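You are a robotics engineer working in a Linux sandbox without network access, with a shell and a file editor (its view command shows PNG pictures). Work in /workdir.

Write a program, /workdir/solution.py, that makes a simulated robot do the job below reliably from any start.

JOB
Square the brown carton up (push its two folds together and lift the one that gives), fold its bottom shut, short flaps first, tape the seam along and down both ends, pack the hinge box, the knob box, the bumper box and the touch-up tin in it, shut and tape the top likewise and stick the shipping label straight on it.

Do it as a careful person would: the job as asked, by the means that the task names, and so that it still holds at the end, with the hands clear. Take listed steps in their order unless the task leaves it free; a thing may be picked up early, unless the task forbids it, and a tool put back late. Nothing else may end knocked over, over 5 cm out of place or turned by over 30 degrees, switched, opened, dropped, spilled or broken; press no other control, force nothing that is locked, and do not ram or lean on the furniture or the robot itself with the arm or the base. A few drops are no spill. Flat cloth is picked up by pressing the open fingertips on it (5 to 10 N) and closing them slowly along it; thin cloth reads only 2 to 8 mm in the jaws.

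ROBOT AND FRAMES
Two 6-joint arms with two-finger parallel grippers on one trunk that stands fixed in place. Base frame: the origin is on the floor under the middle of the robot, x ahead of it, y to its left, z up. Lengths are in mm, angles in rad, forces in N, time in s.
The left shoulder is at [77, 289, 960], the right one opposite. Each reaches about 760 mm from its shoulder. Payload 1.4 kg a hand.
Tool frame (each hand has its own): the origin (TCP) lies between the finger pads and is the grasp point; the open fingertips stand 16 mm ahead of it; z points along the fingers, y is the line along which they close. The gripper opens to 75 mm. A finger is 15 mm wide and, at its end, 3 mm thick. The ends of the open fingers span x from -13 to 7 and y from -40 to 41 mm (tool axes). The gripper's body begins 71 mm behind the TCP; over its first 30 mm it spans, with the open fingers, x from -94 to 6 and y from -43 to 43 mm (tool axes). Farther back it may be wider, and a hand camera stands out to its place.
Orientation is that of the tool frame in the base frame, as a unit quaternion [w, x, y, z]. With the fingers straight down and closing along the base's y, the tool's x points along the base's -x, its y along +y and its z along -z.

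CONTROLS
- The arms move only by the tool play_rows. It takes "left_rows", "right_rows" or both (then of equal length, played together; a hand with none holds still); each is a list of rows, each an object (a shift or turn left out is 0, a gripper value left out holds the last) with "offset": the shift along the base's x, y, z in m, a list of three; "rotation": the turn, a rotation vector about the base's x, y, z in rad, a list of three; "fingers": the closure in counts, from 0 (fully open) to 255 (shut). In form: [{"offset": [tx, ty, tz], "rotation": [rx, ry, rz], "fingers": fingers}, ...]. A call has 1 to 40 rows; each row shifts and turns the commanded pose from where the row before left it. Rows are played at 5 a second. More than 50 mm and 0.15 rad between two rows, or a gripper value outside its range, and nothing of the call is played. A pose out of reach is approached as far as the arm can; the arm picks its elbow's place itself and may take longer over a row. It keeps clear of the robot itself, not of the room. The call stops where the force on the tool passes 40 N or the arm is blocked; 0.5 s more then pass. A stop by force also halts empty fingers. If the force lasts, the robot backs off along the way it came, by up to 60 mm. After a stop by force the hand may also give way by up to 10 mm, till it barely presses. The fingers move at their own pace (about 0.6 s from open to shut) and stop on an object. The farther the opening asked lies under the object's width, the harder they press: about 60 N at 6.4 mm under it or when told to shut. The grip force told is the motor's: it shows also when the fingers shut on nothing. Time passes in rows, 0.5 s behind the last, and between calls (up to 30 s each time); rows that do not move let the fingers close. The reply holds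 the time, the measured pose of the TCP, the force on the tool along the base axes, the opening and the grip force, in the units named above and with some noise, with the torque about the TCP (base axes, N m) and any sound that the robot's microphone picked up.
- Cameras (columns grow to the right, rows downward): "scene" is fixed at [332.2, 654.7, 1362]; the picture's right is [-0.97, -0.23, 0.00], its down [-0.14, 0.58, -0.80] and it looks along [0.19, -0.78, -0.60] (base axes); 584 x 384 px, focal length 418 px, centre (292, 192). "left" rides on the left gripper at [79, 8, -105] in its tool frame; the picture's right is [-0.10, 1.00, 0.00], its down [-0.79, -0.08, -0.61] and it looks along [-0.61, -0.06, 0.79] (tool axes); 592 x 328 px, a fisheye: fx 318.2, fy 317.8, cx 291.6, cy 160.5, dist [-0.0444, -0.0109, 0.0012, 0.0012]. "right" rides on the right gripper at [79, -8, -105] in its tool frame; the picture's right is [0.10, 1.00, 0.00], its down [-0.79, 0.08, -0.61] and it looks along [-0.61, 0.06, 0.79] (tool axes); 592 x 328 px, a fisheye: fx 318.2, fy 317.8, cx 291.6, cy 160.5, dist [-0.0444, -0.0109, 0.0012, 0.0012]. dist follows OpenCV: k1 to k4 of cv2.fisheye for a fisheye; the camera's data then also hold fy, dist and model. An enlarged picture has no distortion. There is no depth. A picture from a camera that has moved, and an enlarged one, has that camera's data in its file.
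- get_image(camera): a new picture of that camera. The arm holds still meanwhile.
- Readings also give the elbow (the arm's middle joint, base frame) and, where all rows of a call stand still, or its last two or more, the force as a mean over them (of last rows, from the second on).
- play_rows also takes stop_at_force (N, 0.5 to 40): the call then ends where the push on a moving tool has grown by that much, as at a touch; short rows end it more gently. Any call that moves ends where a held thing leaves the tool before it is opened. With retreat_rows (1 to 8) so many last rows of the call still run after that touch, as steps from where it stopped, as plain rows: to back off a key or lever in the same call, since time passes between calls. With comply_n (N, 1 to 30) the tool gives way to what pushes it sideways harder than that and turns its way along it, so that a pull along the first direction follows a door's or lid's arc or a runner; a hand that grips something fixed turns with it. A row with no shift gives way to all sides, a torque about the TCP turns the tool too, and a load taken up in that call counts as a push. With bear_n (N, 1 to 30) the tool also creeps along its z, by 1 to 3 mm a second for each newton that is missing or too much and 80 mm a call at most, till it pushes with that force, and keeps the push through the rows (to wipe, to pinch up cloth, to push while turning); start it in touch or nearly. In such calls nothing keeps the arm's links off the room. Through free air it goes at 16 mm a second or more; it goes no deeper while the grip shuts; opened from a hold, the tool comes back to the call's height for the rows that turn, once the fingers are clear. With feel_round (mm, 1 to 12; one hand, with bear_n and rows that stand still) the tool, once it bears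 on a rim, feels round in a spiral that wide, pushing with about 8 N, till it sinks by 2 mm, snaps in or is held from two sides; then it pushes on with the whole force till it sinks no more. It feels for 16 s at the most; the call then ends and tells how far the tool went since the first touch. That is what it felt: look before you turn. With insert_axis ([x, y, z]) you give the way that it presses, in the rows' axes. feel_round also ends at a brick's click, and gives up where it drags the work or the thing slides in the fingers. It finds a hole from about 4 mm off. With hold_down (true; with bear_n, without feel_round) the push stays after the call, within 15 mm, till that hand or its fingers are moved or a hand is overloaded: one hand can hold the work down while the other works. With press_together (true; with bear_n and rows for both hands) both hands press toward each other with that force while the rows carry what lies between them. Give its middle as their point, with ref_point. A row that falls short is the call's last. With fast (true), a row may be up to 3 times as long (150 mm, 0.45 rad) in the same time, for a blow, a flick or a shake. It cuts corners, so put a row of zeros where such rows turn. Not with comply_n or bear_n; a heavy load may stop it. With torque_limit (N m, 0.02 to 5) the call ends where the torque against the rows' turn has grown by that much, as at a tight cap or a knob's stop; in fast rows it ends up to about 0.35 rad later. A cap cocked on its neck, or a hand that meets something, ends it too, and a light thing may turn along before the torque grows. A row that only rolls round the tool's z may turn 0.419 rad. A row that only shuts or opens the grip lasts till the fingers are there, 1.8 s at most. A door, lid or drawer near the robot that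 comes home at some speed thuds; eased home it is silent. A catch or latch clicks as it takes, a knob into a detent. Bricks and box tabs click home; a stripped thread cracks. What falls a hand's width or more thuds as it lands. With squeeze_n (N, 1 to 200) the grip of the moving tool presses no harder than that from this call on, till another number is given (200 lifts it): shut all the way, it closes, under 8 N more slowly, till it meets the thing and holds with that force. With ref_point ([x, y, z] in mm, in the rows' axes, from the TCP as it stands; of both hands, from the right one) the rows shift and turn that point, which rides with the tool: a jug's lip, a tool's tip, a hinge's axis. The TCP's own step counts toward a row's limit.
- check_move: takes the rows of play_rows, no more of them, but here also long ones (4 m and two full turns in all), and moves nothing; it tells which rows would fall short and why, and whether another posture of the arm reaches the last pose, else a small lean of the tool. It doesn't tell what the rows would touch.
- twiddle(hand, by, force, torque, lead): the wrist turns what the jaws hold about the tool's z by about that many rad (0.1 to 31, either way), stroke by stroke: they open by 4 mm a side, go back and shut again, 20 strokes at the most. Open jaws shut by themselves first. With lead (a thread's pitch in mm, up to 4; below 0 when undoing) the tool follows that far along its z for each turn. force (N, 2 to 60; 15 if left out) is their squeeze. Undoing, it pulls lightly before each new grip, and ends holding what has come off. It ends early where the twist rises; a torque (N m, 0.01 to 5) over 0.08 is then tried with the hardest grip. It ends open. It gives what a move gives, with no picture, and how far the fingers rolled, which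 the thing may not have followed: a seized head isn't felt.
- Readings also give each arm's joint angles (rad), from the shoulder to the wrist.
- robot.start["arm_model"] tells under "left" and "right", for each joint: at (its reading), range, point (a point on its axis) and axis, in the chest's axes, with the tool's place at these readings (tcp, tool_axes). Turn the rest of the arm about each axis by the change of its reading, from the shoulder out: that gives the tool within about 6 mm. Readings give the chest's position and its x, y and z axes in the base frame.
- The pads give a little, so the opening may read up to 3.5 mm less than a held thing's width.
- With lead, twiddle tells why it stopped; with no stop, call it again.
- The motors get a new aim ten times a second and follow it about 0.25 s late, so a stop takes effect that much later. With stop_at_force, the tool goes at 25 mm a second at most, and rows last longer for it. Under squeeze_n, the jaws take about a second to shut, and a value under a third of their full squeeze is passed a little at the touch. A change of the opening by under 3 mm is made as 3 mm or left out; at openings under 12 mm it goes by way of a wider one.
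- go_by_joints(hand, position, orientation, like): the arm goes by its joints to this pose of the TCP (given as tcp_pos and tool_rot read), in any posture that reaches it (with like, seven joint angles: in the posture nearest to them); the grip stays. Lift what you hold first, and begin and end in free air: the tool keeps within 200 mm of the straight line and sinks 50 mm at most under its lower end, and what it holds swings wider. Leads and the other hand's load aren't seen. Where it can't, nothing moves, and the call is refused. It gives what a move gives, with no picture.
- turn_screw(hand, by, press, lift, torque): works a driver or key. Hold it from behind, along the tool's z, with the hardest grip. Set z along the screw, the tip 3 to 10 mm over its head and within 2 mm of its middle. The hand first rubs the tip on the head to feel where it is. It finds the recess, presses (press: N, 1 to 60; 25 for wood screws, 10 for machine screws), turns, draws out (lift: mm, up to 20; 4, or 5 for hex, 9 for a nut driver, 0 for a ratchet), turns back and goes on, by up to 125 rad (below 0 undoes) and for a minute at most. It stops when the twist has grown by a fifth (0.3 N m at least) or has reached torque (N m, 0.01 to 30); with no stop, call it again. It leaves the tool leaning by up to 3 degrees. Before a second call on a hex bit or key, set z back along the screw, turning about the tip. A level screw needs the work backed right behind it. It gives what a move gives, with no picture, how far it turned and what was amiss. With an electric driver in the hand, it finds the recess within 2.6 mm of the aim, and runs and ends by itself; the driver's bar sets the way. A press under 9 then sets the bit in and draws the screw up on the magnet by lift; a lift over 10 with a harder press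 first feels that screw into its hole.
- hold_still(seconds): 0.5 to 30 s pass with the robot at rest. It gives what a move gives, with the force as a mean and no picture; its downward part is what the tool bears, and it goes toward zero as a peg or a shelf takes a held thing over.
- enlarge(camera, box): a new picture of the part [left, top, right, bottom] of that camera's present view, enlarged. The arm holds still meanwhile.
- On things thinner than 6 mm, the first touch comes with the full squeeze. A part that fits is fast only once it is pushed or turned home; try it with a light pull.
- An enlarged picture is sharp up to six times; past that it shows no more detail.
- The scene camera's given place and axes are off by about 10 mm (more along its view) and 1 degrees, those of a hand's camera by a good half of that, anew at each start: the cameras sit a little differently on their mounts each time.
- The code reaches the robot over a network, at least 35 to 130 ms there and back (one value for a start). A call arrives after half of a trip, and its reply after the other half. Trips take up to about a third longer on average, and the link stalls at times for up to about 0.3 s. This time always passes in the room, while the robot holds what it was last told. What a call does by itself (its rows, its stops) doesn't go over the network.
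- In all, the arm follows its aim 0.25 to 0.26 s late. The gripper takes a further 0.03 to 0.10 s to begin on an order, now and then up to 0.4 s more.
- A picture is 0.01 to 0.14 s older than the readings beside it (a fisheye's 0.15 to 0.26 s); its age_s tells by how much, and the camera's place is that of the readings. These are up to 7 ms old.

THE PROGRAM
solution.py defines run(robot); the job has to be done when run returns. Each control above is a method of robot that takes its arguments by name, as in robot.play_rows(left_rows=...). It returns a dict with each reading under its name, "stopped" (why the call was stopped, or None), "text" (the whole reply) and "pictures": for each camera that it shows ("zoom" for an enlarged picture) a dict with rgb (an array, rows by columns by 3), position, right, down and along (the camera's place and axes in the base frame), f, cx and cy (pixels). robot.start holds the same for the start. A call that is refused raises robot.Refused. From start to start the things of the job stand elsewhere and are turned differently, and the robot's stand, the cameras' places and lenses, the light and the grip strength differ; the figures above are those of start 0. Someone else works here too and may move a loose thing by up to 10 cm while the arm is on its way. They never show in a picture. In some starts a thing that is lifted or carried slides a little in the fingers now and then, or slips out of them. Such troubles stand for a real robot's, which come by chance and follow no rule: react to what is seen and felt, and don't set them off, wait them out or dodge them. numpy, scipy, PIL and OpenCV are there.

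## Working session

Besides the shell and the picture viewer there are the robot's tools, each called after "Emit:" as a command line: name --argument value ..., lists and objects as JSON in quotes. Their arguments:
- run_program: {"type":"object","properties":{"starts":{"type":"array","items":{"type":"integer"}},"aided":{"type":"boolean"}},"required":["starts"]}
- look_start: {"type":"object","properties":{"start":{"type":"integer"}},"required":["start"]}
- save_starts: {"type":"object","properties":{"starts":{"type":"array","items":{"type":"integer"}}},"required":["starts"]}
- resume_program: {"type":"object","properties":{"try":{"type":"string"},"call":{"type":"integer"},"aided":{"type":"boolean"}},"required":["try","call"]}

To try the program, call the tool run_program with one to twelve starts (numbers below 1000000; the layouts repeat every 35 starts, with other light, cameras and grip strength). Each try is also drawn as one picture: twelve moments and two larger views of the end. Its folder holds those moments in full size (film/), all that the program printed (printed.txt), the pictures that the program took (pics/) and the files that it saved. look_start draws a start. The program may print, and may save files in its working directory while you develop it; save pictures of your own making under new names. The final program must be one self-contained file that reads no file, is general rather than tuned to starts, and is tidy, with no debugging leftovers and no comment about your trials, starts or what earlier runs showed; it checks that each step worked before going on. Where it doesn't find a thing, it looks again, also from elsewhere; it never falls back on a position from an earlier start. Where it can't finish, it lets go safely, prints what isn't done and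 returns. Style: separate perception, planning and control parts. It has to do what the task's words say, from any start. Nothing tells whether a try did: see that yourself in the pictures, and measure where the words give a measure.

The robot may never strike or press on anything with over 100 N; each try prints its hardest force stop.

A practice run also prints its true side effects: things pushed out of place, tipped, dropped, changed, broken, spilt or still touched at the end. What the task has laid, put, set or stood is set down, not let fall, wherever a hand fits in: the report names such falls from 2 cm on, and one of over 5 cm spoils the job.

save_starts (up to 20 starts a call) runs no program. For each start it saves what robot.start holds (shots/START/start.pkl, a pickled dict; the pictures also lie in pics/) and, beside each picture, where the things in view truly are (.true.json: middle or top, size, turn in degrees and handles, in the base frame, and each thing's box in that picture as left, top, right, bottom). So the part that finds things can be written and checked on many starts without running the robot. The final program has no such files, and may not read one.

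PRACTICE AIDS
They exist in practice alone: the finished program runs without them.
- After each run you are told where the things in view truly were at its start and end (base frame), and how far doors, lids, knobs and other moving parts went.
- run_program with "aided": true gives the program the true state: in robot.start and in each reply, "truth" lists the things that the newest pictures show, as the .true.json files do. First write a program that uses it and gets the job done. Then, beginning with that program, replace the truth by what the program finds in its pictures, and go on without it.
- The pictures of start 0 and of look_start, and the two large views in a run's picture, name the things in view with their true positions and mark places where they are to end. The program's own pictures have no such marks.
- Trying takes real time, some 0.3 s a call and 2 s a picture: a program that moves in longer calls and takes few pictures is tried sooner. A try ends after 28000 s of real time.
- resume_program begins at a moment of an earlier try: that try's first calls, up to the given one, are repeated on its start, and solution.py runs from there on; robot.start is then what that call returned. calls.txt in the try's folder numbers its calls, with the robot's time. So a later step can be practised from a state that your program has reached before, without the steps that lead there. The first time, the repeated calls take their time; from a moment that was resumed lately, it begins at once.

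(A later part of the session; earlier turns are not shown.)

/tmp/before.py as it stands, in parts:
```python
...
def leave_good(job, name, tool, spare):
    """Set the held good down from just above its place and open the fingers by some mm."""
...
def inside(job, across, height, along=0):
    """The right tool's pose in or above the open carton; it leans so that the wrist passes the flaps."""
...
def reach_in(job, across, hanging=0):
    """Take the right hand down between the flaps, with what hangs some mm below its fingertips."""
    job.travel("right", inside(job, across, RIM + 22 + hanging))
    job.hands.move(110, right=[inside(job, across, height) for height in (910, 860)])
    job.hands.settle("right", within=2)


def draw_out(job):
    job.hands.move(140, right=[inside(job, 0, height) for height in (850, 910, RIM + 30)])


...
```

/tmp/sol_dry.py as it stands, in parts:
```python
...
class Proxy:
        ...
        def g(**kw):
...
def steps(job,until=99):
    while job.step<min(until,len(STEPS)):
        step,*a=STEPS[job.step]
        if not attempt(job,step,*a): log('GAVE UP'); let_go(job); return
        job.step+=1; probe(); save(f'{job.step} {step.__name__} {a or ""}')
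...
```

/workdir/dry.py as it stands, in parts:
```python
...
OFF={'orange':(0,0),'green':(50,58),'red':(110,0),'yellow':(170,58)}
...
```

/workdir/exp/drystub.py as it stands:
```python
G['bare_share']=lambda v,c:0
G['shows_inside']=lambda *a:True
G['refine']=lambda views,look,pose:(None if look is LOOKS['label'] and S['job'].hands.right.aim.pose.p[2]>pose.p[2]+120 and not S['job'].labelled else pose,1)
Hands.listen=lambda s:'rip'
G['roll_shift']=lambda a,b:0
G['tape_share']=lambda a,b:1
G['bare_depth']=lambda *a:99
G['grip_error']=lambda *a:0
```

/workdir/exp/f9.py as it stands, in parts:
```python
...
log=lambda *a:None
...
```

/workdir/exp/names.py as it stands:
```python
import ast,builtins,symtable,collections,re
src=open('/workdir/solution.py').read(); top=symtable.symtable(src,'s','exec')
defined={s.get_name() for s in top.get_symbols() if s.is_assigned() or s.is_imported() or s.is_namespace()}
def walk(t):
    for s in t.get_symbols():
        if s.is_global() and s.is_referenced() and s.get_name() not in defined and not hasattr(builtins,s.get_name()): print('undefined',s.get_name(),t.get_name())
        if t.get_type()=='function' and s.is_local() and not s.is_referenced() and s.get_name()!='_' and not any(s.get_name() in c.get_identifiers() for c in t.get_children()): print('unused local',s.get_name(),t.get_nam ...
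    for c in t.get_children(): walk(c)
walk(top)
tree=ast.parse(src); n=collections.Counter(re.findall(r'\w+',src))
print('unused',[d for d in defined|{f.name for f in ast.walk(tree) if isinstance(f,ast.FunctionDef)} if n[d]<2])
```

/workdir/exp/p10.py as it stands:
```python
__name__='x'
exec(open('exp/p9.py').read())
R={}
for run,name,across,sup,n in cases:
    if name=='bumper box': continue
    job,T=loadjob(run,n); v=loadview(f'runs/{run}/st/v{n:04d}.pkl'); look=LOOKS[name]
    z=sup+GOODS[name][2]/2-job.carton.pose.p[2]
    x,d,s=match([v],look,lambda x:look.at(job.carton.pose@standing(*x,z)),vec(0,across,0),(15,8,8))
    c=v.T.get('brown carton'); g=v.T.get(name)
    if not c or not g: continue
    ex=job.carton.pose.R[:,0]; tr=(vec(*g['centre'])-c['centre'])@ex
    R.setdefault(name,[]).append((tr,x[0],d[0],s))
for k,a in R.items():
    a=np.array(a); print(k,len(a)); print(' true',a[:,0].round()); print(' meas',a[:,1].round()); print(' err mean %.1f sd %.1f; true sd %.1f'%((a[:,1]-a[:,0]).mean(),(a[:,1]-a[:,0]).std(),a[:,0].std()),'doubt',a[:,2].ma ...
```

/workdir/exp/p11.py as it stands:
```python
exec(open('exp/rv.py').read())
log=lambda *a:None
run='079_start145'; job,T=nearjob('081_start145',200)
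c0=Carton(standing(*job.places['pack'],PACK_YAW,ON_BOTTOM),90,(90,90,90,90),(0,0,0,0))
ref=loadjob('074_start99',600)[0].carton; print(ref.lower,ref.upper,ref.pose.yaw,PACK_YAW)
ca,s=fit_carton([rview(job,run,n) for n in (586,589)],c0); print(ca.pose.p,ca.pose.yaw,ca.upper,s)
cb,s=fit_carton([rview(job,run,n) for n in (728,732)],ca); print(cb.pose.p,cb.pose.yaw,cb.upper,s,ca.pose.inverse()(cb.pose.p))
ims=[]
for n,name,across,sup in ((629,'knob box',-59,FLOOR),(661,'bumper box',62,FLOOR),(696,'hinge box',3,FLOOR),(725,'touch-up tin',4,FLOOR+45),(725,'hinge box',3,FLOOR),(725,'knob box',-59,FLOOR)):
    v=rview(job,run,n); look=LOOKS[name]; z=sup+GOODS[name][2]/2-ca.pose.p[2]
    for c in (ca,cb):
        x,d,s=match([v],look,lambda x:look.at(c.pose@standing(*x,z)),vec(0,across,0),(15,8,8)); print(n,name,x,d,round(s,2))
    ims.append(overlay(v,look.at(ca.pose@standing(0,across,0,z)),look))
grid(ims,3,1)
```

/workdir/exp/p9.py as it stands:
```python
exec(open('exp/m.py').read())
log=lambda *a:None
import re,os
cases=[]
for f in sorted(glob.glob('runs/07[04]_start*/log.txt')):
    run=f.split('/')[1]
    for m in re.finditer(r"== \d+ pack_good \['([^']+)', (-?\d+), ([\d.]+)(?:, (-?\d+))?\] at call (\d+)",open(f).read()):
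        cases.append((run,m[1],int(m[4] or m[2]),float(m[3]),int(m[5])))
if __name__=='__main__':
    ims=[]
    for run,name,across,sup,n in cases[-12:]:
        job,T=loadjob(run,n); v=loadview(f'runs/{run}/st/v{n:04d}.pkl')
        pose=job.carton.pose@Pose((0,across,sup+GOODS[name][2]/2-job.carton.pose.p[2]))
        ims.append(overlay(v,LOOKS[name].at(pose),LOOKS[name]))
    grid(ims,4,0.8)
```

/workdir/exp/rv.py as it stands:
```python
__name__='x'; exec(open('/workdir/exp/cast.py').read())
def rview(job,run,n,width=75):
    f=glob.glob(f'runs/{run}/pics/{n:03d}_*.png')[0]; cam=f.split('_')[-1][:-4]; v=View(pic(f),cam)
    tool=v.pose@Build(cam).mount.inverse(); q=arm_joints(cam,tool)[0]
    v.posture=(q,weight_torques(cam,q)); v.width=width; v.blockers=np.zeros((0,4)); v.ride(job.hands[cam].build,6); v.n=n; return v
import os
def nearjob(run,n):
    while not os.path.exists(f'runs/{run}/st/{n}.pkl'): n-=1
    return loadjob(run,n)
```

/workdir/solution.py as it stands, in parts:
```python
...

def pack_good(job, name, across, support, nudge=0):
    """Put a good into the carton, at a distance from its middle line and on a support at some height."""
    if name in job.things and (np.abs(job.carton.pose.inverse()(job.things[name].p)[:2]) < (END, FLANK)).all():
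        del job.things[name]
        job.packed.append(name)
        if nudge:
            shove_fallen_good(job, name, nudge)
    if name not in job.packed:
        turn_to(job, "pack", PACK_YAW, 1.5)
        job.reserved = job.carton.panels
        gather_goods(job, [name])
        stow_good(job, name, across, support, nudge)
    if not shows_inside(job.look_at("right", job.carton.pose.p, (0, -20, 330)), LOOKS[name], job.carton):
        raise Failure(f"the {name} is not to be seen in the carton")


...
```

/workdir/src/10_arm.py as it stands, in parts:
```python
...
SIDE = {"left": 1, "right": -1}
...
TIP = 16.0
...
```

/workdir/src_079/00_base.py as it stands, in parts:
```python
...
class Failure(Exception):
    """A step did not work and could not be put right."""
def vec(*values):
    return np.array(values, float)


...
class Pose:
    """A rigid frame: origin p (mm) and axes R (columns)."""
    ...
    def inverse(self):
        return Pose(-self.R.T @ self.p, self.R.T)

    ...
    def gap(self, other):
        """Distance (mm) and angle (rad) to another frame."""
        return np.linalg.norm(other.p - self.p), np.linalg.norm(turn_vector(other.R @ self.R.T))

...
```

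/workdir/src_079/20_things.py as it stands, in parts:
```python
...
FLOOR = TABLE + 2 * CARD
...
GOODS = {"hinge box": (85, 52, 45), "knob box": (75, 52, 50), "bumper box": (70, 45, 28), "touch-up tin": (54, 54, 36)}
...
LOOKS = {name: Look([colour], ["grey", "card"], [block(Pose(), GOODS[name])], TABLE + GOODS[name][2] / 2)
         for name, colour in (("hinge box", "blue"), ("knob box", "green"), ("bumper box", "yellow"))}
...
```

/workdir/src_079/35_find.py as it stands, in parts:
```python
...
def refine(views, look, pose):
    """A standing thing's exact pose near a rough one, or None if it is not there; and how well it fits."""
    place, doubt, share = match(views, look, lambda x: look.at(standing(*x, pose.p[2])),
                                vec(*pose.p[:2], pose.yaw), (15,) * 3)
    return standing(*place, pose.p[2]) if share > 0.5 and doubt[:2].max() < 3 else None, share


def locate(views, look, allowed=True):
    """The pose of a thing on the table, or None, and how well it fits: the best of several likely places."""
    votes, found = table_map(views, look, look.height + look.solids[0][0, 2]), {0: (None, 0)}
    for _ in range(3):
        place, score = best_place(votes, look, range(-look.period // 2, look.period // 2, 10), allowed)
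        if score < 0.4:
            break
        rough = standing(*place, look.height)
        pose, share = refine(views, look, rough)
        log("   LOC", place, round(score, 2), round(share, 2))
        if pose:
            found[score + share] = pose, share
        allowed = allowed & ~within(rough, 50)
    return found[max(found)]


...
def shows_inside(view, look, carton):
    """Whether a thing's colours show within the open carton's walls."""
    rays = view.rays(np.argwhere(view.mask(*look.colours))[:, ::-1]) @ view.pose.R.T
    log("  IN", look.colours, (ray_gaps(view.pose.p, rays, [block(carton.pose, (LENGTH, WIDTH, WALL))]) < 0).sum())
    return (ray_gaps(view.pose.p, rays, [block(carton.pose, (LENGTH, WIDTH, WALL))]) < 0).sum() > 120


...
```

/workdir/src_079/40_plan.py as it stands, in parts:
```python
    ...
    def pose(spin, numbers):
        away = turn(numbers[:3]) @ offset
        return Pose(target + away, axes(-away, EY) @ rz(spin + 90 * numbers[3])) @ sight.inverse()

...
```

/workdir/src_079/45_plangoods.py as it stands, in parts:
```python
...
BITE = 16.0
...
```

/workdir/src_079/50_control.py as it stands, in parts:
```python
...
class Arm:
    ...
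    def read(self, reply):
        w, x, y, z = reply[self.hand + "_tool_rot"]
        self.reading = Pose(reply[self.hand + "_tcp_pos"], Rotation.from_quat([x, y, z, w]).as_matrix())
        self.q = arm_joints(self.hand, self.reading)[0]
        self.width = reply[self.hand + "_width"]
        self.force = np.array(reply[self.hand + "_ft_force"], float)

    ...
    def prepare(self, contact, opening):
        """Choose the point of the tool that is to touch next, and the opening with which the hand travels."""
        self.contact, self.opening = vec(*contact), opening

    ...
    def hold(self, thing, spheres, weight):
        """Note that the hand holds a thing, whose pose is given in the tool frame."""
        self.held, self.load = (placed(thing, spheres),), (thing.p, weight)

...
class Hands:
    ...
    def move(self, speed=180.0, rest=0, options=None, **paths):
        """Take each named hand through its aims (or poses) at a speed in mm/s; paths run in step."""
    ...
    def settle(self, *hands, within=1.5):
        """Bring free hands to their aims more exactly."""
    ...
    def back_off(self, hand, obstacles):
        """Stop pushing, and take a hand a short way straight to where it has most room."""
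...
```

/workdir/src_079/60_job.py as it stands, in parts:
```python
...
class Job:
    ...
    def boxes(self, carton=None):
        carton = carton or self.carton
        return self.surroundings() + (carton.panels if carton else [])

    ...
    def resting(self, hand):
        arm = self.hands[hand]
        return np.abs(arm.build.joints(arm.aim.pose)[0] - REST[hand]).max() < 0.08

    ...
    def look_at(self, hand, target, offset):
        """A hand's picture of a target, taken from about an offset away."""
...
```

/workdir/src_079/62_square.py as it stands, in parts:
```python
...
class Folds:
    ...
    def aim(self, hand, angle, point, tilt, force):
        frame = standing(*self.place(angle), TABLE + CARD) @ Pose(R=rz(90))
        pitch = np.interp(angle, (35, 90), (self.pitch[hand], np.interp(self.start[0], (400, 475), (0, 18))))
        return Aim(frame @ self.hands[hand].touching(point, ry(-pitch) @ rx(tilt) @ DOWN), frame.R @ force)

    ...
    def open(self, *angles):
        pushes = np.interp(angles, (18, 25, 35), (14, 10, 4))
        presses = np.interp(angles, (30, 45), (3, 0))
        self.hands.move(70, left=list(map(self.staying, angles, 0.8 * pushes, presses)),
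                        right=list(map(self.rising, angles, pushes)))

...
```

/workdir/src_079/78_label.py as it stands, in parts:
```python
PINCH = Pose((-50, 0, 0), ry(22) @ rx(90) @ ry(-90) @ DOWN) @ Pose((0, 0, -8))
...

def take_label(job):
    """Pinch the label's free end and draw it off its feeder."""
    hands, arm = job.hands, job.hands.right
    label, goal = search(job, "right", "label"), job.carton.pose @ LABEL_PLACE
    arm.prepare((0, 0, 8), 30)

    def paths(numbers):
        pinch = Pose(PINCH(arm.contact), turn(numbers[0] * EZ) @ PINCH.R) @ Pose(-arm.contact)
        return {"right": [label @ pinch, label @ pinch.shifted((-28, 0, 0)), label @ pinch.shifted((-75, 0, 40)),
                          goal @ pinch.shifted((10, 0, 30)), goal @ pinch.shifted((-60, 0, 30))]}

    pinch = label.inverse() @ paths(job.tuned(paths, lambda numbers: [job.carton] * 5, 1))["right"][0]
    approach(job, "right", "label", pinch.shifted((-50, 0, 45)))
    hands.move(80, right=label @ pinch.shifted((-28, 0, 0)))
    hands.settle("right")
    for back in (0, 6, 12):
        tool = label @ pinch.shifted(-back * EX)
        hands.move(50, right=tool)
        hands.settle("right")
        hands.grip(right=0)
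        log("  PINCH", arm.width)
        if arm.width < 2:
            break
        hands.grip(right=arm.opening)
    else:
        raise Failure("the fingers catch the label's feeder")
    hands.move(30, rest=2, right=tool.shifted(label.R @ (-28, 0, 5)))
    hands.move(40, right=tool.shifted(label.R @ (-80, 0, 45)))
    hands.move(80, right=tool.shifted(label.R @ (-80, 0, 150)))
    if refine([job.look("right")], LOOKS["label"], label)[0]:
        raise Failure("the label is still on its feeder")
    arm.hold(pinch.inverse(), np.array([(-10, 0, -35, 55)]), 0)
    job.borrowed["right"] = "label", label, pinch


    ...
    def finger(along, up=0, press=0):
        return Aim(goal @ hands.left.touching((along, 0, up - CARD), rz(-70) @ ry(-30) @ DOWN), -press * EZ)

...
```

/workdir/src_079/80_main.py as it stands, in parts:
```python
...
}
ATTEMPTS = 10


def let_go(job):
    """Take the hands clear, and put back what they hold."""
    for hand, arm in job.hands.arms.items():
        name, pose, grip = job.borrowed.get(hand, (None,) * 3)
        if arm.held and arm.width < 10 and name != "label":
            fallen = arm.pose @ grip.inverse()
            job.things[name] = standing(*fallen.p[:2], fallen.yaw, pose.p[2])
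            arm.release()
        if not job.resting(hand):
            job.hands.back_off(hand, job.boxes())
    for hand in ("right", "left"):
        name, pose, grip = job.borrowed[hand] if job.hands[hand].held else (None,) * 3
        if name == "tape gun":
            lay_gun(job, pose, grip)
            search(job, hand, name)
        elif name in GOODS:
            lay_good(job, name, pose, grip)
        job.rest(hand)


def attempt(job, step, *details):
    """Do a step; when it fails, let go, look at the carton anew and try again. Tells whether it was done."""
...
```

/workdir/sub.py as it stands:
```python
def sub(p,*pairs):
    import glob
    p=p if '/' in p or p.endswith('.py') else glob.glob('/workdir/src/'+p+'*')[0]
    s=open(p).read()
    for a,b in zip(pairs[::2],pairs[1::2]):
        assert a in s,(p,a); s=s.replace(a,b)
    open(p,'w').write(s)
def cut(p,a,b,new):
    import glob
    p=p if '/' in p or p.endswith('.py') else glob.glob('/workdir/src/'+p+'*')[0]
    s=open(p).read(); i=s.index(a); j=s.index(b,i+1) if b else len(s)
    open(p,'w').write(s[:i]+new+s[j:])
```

```bash
cd /workdir; sed -i "s/loadjob('074_start99',600)/nearjob('074_start99',891)/" exp/p11.py; timeout 200 python3 exp/p11.py
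```

```text
[91.   90.7  90.78 90.62] [0.42 4.53 0.6  3.53] 114.30226802799466 114
[416.34  25.71 792.55] 113.78904226468731 [ 2.88  0.   -1.13  2.73] 0.8880597014925373
[421.85  30.17 792.55] 115.22624594910206 [ 4.57  0.   -1.78  1.68] 0.8013245033112583 [ 1.86 -6.85  0.  ]
629 knob box [  4.14 -60.25   3.32] [0.91 1.   2.34] 0.71
629 knob box [  0.96 -53.92   2.81] [0.92 0.96 2.12] 0.71
661 bumper box [-5.3  61.22  3.1 ] [1.39 0.62 1.59] 0.67
661 bumper box [-5.41 68.14  1.77] [1.41 0.62 1.57] 0.67
696 hinge box [ 8.15 -1.4   0.26] [0.83 1.26 1.97] 0.72
696 hinge box [6.5  4.41 0.2 ] [0.79 1.47 2.02] 0.72
725 touch-up tin [-0.84  7.18  0.98] [0.81 0.78 7.02] 0.71
725 touch-up tin [-2.35 13.94  0.56] [0.81 0.79 7.  ] 0.71
725 hinge box [ 9.09 -0.76 -0.62] [0.69 1.34 1.72] 0.69
725 hinge box [7.28 3.72 0.47] [0.7  1.74 2.09] 0.69
725 knob box [  7.26 -55.51   0.72] [0.95 0.91 2.26] 0.64
725 knob box [  4.21 -48.91  -0.47] [0.96 0.91 2.26] 0.64
```

```bash
cd /workdir; PYTHONPATH=. python3 - <<'E'
from sub import *
sub('80','ATTEMPTS = 10','ATTEMPTS = 12',
'''def let_go(job):
''','''def clear_hands(job):
    """Take the hands a little away from the work; one that is held up tries again after the other."""
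    waiting = [hand for hand in SIDE if not job.resting(hand)]
    for hand in waiting * 4:
        if hand in waiting:
            with contextlib.suppress(Failure):
                job.hands.back_off(hand, job.boxes())
                waiting.remove(hand)
    if waiting:
        raise Failure(f"the {waiting[0]} hand does not come free")


def let_go(job):
''',
'''        if not job.resting(hand):
            job.hands.back_off(hand, job.boxes())
''','''    clear_hands(job)
''')
sub('75','''def pack_good(job, name,''','''def centre_good(job, name, across, support, along):
    """Take a packed good up again and set it midway between the end walls, so that the short flaps pass it."""
    hands, arm, size = job.hands, job.hands.right, GOODS[name]
    top, grip = support + size[2], min(along, 4)
    arm.prepare((0, 0, TIP), size[1] + 10)
    reach_in(job, across, 10)
    for height in (top + 12, top - BITE):
        hands.move(50, right=inside(job, across, height, grip))
        hands.settle("right")
    if arm.pose.gap(arm.aim.pose)[0] < 6:
        hands.grip(35, right=0)
        leave_good(job, name, inside(job, across, top - BITE, grip - along), 7)
    hands.move(70, right=inside(job, across, top + 12, grip - along))
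    draw_out(job)


def check_good(job, name, across, support):
    """Make sure that a good is in the carton, and tell how far toward one end it is seen to stand."""
    carton = job.carton.pose
    view = job.look_at("right", carton.p, (0, -20, 330))
    if not shows_inside(view, LOOKS[name], job.carton):
        raise Failure(f"the {name} is not to be seen in the carton")
    place = carton @ Pose((1.5, across, support + GOODS[name][2] / 2 - carton.p[2]))
    seen = refine([view], LOOKS[name], place)[0] or place
    log("  OFF", name, place.inverse()(seen.p))
    return np.clip(place.inverse()(seen.p)[0], -20, 20)


def pack_good(job, name,''',
'''    if not shows_inside(job.look_at("right", job.carton.pose.p, (0, -20, 330)), LOOKS[name], job.carton):
        raise Failure(f"the {name} is not to be seen in the carton")
''','''    for _ in range(3):
        along = check_good(job, name, nudge or across, support)
        if nudge or abs(along) < 5:
            break
        centre_good(job, name, across, support, along)
''')
sub('78','def take_label(job):','def pinch_label(job):',
'''    hands.settle("right")
    for back in (0, 6, 12):''','''    hands.settle("right")
    job.borrowed["right"] = "label", label, pinch
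    for back in (0, 6, 12):''',
'''        hands.grip(right=0)
        log("  PINCH"''','''        with contextlib.suppress(Failure):
            hands.grip(right=0)
        log("  PINCH"''',
'''    arm.hold(pinch.inverse(), np.array([(-10, 0, -35, 55)]), 0)
    job.borrowed["right"] = "label", label, pinch
''','''

def take_label(job):
    """Get the label into the right hand. If it has been touched before and is off its feeder, it clings to a finger."""
    name, label, _ = job.borrowed["right"]
    if name == "label" and not refine([job.look_at("right", label.p, (-60, 0, 310))], LOOKS[name], label)[0]:
        job.hands.grip(right=0)
    else:
        pinch_label(job)
    job.hands.right.hold(job.borrowed["right"][2].inverse(), np.array([(-10, 0, -35, 55)]), 0)
''')
E
grep -n "BITE *=\|BITE," src/45*.py | head -2; grep -h "PINCH" runs/07[04]_start*/log.txt | tr '\n' ' '; grep -h "APP label" runs/07[04]_start*/log.txt | cut -c1-70| head -24; sed -n 766,776p runs/079_start143/calls.txt | cut -c1-200
(NODRY=1 ./mk all && timeout 280 ./dry.py 8 | tail -3)
```

```text
5:BITE = 16.0
  PINCH 0.4   PINCH 0.0   PINCH 0.4   PINCH 0.2   PINCH 0.2   PINCH 0.2   PINCH 0.2   PINCH 0.4   PINCH 0.2   PINCH 0.3   PINCH 0.2   PINCH 0.4   PINCH 0.3   PINCH 0.3   PINCH 0.3   PINCH 0.3    APP label (([3.7, 0.3, 0. ]), (-0.8)) 0.84
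   APP label (([ 3.1, -1. ,  0. ]), (-1.2)) 0.86
   APP label (([5.2, 1.3, 0. ]), (-0.5)) 0.55
   APP label (([  2.9, -12.2,   0. ]), (-1.8)) 0.63
   APP label None 0.0
   APP label (([5.6, 0.2, 0. ]), (-0.2)) 0.58
   APP label (([ 2.9, -6.9,  0. ]), (-2.2)) 0.74
   APP label None 0.0
   APP label (([ 4.1, -5.6,  0. ]), (-1.9)) 0.85
   APP label (([ 4. , -7.3,  0. ]), (-2.3)) 0.65
   APP label (([ 2.6, -4.1,  0. ]), (-2.0)) 0.84
   APP label None 0.0
   APP label (([-0.1, -1.3,  0. ]), (-0.4)) 0.85
   APP label (([ 5.9, -9.1,  0. ]), (-1.6)) 0.63
   APP label (([ 2.6, -1.1,  0. ]), (-1.8)) 0.86
   APP label (([  4.3, -10.8,   0. ]), (-2.9)) 0.61
766 1490.9 s play_rows
767 1492.0 s hold_still
768 1493.0 s play_rows
769 1494.2 s play_rows
770 1495.3 s hold_still
771 1496.3 s play_rows
772 1497.3 s play_rows
773 1499.4 s play_rows
774 1503.8 s play_rows
775 1504.9 s hold_still
776 1505.7 s go_by_joints
8 done 23 rows 3790 calls 417 cpu 56 
```

```bash
cd /workdir; cat > exp/g7.py <<'E'
def off(robot,job,name):
    T=robot.now; ex=job.carton.pose.R
    if name in T and 'brown carton' in T: log('  TRUE',name,(vec(*T[name]['centre'])-T['brown carton']['centre'])@ex,T[name]['yaw'],T[name].get('tilt'),T['brown carton']['centre'],T['brown carton']['yaw'])
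def main(robot,job,H):
    CAP[0]=230; job.step=16
    cg=check_good
    def spy(job,name,*a):
        r=cg(job,name,*a); off(robot,job,name); return r
    globals()['check_good']=spy
    spy(job,"hinge box",3,FLOOR)
    centre_good(job,"hinge box",3,FLOOR,-9)
    attempt(job,pack_good,"hinge box",3,FLOOR)
    steps(job,17)
    centre_good(job,"touch-up tin",4,FLOOR+45,7)
    attempt(job,pack_good,"touch-up tin",4,FLOOR+45)
    steps(job,19)
E
NODRY=1 ./mk g7 074_start85 568
```

```text
(no output)
```

Emit:
resume_program --try "074_start85" --call 568 --aided true

```text
start 85: the program ran to its end; ended at 1538 s after 230 calls; force stops 0; side effects: none; picture: runs/082_start85/film.png
truly, at the start (base frame, mm): brown carton middle [444.0, 97.0, 742.0], turned -117.0 degrees; hinge box middle [470.0, -348.0, 762.0], turned -82.0 degrees; brown carton inside top [404.0, 118.0, 828.0], turned -117.0 degrees; knob box middle [356.0, -307.0, 765.0], turned 165.0 degrees; bumper box middle [571.0, -119.0, 754.0], turned -101.0 degrees; touch-up tin middle [267.0, -326.0, 758.0], turned -87.0 degrees; shipping label middle [613.0, -241.0, 815.0], turned -92.0 degrees; brown carton back bottom flap middle [283.0, -11.0, 752.0], turned to 0.0 degrees (shut 90.0, open 0.0); brown carton right bottom flap middle [271.0, -44.0, 745.0], turned to -0.0 degrees (shut 90.0, open 0.0); brown carton back wall middle [367.0, -54.0, 752.0], turned to 178.0 degrees (shut 90.0, open 0.0); brown carton front bottom flap middle [360.0, 140.0, 742.0], turned to 0.0 degrees (shut 90.0, open 0.0); brown carton right top flap middle [431.0, -126.0, 745.0], turned to -0.0 degrees (shut 90.0, open 0.0); brown carton right wall middle [351.0, -86.0, 745.0], turned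 to 2.0 degrees (shut 90.0, open 0.0); brown carton left bottom flap middle [380.0, 169.0, 749.0], turned to 0.0 degrees (shut 90.0, open 0.0); brown carton back top flap middle [450.0, -97.0, 752.0], turned to 0.0 degrees (shut 90.0, open 0.0); green profile block middle [370.0, -450.0, 761.0], turned -90.0 degrees
truly, at the end (base frame, mm): brown carton middle [467.0, -23.0, 792.0], turned -137.0 degrees; knob box middle [448.0, -2.0, 770.0], turned 42.0 degrees; bumper box middle [370.0, 90.0, 759.0], turned 42.0 degrees; touch-up tin middle [408.0, 52.0, 808.0], turned 142.0 degrees; shipping label middle [613.0, -241.0, 815.0], turned -92.0 degrees; brown carton back top flap middle [377.0, 83.0, 869.0], turned to 53.3 degrees (shut 90.0, open 0.0); brown carton front top flap middle [444.0, 3.0, 869.0], turned to 53.1 degrees (shut 90.0, open 0.0); brown carton right top flap middle [353.0, -12.0, 834.0], turned to 96.8 degrees (shut 90.0, open 0.0); brown carton left top flap middle [468.0, 97.0, 835.0], turned to 95.4 degrees (shut 90.0, open 0.0); brown carton right wall middle [321.0, -40.0, 792.0], turned to 91.7 degrees (shut 90.0, open 0.0); brown carton back wall middle [354.0, 108.0, 792.0], turned to 88.3 degrees (shut 90.0, open 0.0); brown carton left wall middle [500.0, 125.0, 792.0], turned to 91.7 degrees (shut 90.0, open 0.0); brown carton left bottom flap middle [467.0, 97.0, 745.0], turned to 89.7 degrees (shut 90.0, open 0.0); red tape gun middle [474.0, 500.0, 769.0], turned -40.0 degrees; label feeder middle [639.0, -242.0, 777.0], turned -92.0 degrees; green profile block middle [370.0, -450.0, 761.0], turned -90.0 degrees
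truly, parts that move: brown carton back bottom flap turns from 90 (shut) to 0 (open) degrees: 0 at the start, 0 to 90.5 on the way, 90 at the end; brown carton right bottom flap turns from 90 (shut) to 0 (open) degrees: -0 at the start, -0 to 160.4 on the way, 89.7 at the end; brown carton back wall turns from 90 (shut) to 0 (open) degrees: 178 at the start, 45 to 178 on the way, 88.3 at the end; brown carton front bottom flap turns from 90 (shut) to 0 (open) degrees: 0 at the start, 0 to 90.5 on the way, 90 at the end; brown carton right top flap turns from 90 (shut) to 0 (open) degrees: -0 at the start, -0 to 159.9 on the way, 96.8 at the end; brown carton right wall turns from 90 (shut) to 0 (open) degrees: 2 at the start, 2 to 135 on the way, 91.7 at the end; brown carton left bottom flap turns from 90 (shut) to 0 (open) degrees: 0 at the start, 0 to 163.6 on the way, 89.7 at the end; brown carton back top flap turns from 90 (shut) to 0 (open) degrees: 0 at the start, -0.1 to 90.4 on the way, 53.3 at the end
```

```bash
cd /workdir; grep -E "OFF|TRUE|FAIL|STOP|TEXT|FOLD|==|LEAN|ERROR|AT " runs/082_start85/log.txt | cut -c1-190; sed -n 3,26p runs/082_start85/log.txt | cut -c1-150
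```

```text
  OFF hinge box [ 1.1 -4.   0. ]
  TRUE hinge box [  2.1  89.1 -22. ] -66.0 0 [491.0, 62.0, 792.0] -65.0
  OFF hinge box [ 9.5 -2.6  0. ]
  TRUE hinge box [ 13.2  89.5 -24. ] -65.0 3 [490.0, 61.0, 792.0] -65.0
  OFF hinge box [ 2.3 -0.4  0. ]
  TRUE hinge box [  7.8  92.  -24. ] -65.0 3 [491.0, 60.0, 792.0] -65.0
  AT [0.8 1.5] 0.4
  OFF touch-up tin [-7.4 -0.7  0. ]
  TRUE touch-up tin [-1.3 93.9 16. ] -145.0 3 [491.0, 60.0, 792.0] -65.0
  OFF touch-up tin [-2.8 -0.8  0. ]
  TRUE touch-up tin [ 3.2 94.1 16. ] -145.0 3 [491.0, 60.0, 792.0] -65.0
== 17 pack_good ['touch-up tin', 4, 792.4] at call 683 t1303.4 cpu 3 real 245
  OFF touch-up tin [-12.9   2.2   0. ]
  TRUE touch-up tin [-8.  95.9 16. ] -145.0 3 [491.0, 60.0, 792.0] -65.0
  OFF touch-up tin [0.1 2.4 0. ]
  TRUE touch-up tin [ 5.4 96.4 16. ] -145.0 3 [491.0, 60.0, 792.0] -65.0
== 18 find_carton  at call 742 t1407.4 cpu 5 real 347
  AT [4. 2.] 1.3
  LEAN [-0.9 -0.6 -1.2  3.5 -0.1 -3.1 -0.1 -2.2  3.4 -1.7 -5.9  1.5] [ 1.   1.   1.   1.   1.   1.   0.7  0.1 -0.1  1.   1.   1.   1.   1.   1.   0.7  0.2 -0.1]
  FOLD {1: (152.7987108311279), 3: (157.07356631688464)}
  AT [  0. -18.] 70.5
  LEAN [ -3.2   0.   -0.2 -10.5   0.4  -0.6   5.9  -3.8  -7.2  -2.2  -9.7 -15.2] [1. 1. 1. 1. 1. 1. 1. 1. 1. 1. 1. 1.]
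  AT [-1.2 -4.8] -2.6
  LEAN [-1.9  4.6  0.5 -0.7  3.9 -0.5  4.2  0.6  7.8  6.8 -3.2  4.5] [1 1 1 1 1 1 1 1 1 1 1 1 1 1 1 1 1 1 1 1 1 1 1 1 1 1 1 1]
  FOLD {2: (88.4349357540399), 0: (87.58426609650014)}
== 19 fold_flaps ['pack', 114] at call 798 t1537.9 cpu 23 real 504
  OFF hinge box [ 1.1 -4.   0. ]
  TRUE hinge box [  2.1  89.1 -22. ] -66.0 0 [491.0, 62.0, 792.0] -65.0
#573 t1122.7 r aim [410.   25.2 961.2] err [-1.8 -0.8 -5.7] [-0.6  1.   0.2] P [ 0.2 -0.1  0.7] w 61.8 g 13
#574 t1124.8 r aim [410.   25.2 860. ] err [-1.5  0.9 -1.8] [-0.5  0.3  0.3] P [ 0.2  0.  -0. ] w 61.8 g 9
#576 t1126.8 r aim [410.   25.2 860. ] err [-0.6  2.3 -0.6] [-0.1  0.2  0.2] P [ 0.1 -0.1 -0.6] w 61.8 g 10
#577 t1127.8 r aim [410.   25.2 860. ] err [-0.6  0.1 -3.8] [-0.2  0.5  0.1] P [ 0.2 -0.3  0.3] w 61.8 g 14
#578 t1128.8 r aim [410.   25.2 860. ] err [ 0.2  0.3 -1.5] [0.1 0.3 0. ] P [ 0.2 -0.3  0.5] w 61.8 g 15
#579 t1130.6 r aim [413.8  17.  804.4] err [-1.6 -4.7  0.7] [-0.   0.8 -0.7] P [ 0.3  0.3 -0.2] w 61.8 g 16
#581 t1132.8 r aim [413.8  17.  804.4] err [-0.9 -3.3 -2.4] [-0.3  0.6 -0.2] P [0.2 0.1 0.4] w 61.8 g 10
#582 t1133.8 r aim [413.8  17.  804.4] err [-0.5  0.4 -1.8] [-0.3 -0.2  0.3] P [ 0.1 -0.   0.5] w 61.8 g 24
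#583 t1134.8 r aim [413.8  17.  804.4] err [0.1 1.9 3.3] [ 0.4 -0.2  0.3] P [ 0.3  0.1 -0.5] w 61.8 g 17
#584 t1135.9 r aim [413.8  17.  776.4] err [-7.2 -6.  14.7] [-1.   1.5  0.4] P [ 2.   2.9 -6.4] w 61.4 g 14
#586 t1138.0 r aim [413.8  17.  776.4] err [0.1 2.7 2.5] [ 0.4 -0.5  0.3] P [ 0.3 -0.1  0. ] w 61.8 g 9
#587 t1138.9 r aim [413.8  17.  776.4] err [1.8 1.7 2.7] [ 0.6 -0.5  0. ] P [ 0.4  0.1 -0.8] w 61.8 g 9
#588 t1139.9 r aim [413.8  17.  776.4] err [ 1.1 -0.3 -0.3] [-0.  -0.1 -0.1] P [ 0.2  0.1 -0.5] w 61.8 g 11
#589 t1141.5 r aim [413.8  17.  776.4] err [ 3.4 -0.3  0.2] [-0.  -0.4 -0.4] P [-0.   0.2 -0.5] w 52.8 g 12
#590 t1143.0 r aim [410.   25.2 806.4] err [ -4.2  -8.3 -14.4] [-2.3  0.8  0.1] P [0.  0.3 2.2] w 52.8 g 36
#592 t1145.0 r aim [410.   25.2 806.4] err [-0.7 -4.4 -2.2] [-1.2 -0.2  0.1] P [0.3 0.4 1.9] w 52.8 g 38
#593 t1146.4 r aim [410.   25.2 806.4] err [0.8 1.6 2.5] [ 0.1 -0.2 -0.1] P [ 0.1 -0.4 -2.9] w 52.8 g 13
#594 t1147.3 r aim [410.   25.2 806.4] err [1.2 1.7 2.6] [-0.1 -0.2 -0.1] P [0.3 0.5 1.4] w 52.8 g 27
#595 t1149.1 r aim [410.   25.2 776.4] err [-2.   0.7  0.9] [-0.1  0.4 -0.1] P [0.6 0.2 1.2] w 52.8 g 12
#596 t1150.5 r aim [410.   25.2 776.4] err [-0.5  3.6  1. ] [0.6 0.1 0. ] P [ 0.4 -0.4  1.6] w 58.6 g 12
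#597 t1152.0 r aim [410.   25.2 804.4] err [ 8.   6.5 10.2] [ 2.1 -1.2 -0.5] P [-0.1  0.   0.2] w 58.6 g 7
#598 t1154.6 r aim [412.8  26.5 959.2] err [ 6.3  6.  14.3] [ 2.6 -1.5 -0.5] P [-0.1 -0.1 -0.3] w 58.6 g 14
```

```bash
cd /workdir; python3 - <<'E'
import re
s=open('exp/p10.py').read()
s=s.replace("""    if not c or not g: continue
    ex=job.carton.pose.R[:,0]; tr=(vec(*g['centre'])-c['centre'])@ex
""","""    mids=[np.add(v.T['left '+k]['centre'],v.T['right '+k]['centre'])/2 for k in ('wall','bottom flap') if 'left '+k in v.T and 'right '+k in v.T]
    mids+=[np.add(v.T[a]['centre'],v.T[b]['centre'])/2 for a,b in (('back wall','brown carton'),('back top flap','front top flap'),('back bottom flap','front bottom flap')) if a in v.T and b in v.T]
    if not mids or not g: continue
    ex=job.carton.pose.R[:,0]; tr=(vec(*g['centre'])-np.mean(mids,0))@ex
""")
open('exp/p10.py','w').write(s)
E
timeout 100 python3 exp/p10.py
```

```text
knob box 19
 true [ 1.  1.  1. -5.  3. -6.  3. -1. -1. -1.  3. -3.  1. -2. -1. -0. -2.  3.  0.]
 meas [ 0.  2.  1. -3.  1. -4.  0.  1. -1.  1. -2.  0.  1. -1.  1.  2.  1. -1.  3.]
 err mean 0.3 sd 2.4; true sd 2.5 doubt 1.4 share 0.55
hinge box 17
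 true [ 0. -3. -2.  3. -0.  1.  1. -5.  1.  1.  0.  2.  3.  6. -2.  4. -1.]
 meas [ 1. -0. -3.  5.  0.  2.  1. -2. -2.  3. -0.  1.  5.  4.  1.  0. -0.]
 err mean 0.4 sd 2.0; true sd 2.5 doubt 1.4 share 0.57
touch-up tin 17
 true [ 3. -7.  3.  1. -0. -1.  0. -4.  3. -3. -1. -5. -5.  1. -4. -0. -3.]
 meas [ 2. -6.  1. -0. -2. -3. -2. -2. -2. -2. -3. -5. -5. -1. -2. -4. -4.]
 err mean -1.1 sd 1.7; true sd 2.9 doubt 0.9 share 0.57
```

```bash
cd /workdir; PYTHONPATH=. python3 - <<'E'
from sub import *
sub('75','Pose((1.5, across,','Pose((0, across,')
sub('78','"""Get the label into the right hand. If it has been touched before and is off its feeder, it clings to a finger."""','"""Get the label into the right hand; once touched and off its feeder, it clings to a finger."""')
E
./release; python3 exp/names.py | grep -v 'unused local'; grep -n "log(\|probe(\|traceback\|open(" solution.py | grep -v "np.log" | head; cp solution.py release_083.py; rm -rf src_083; cp -r src src_083
```

```text
2621 lines; longest 120
unused ['__matmul__', '__getitem__', '__call__']
441:# A tint is log(red / green) and log(green / blue), taken against the table's grey, and so is the light.
1744:    def open(self, *angles):
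1767:        folds.open(*angles)
1786:        folds.open(start)
1788:        folds.open(*np.maximum(angles, start))
```

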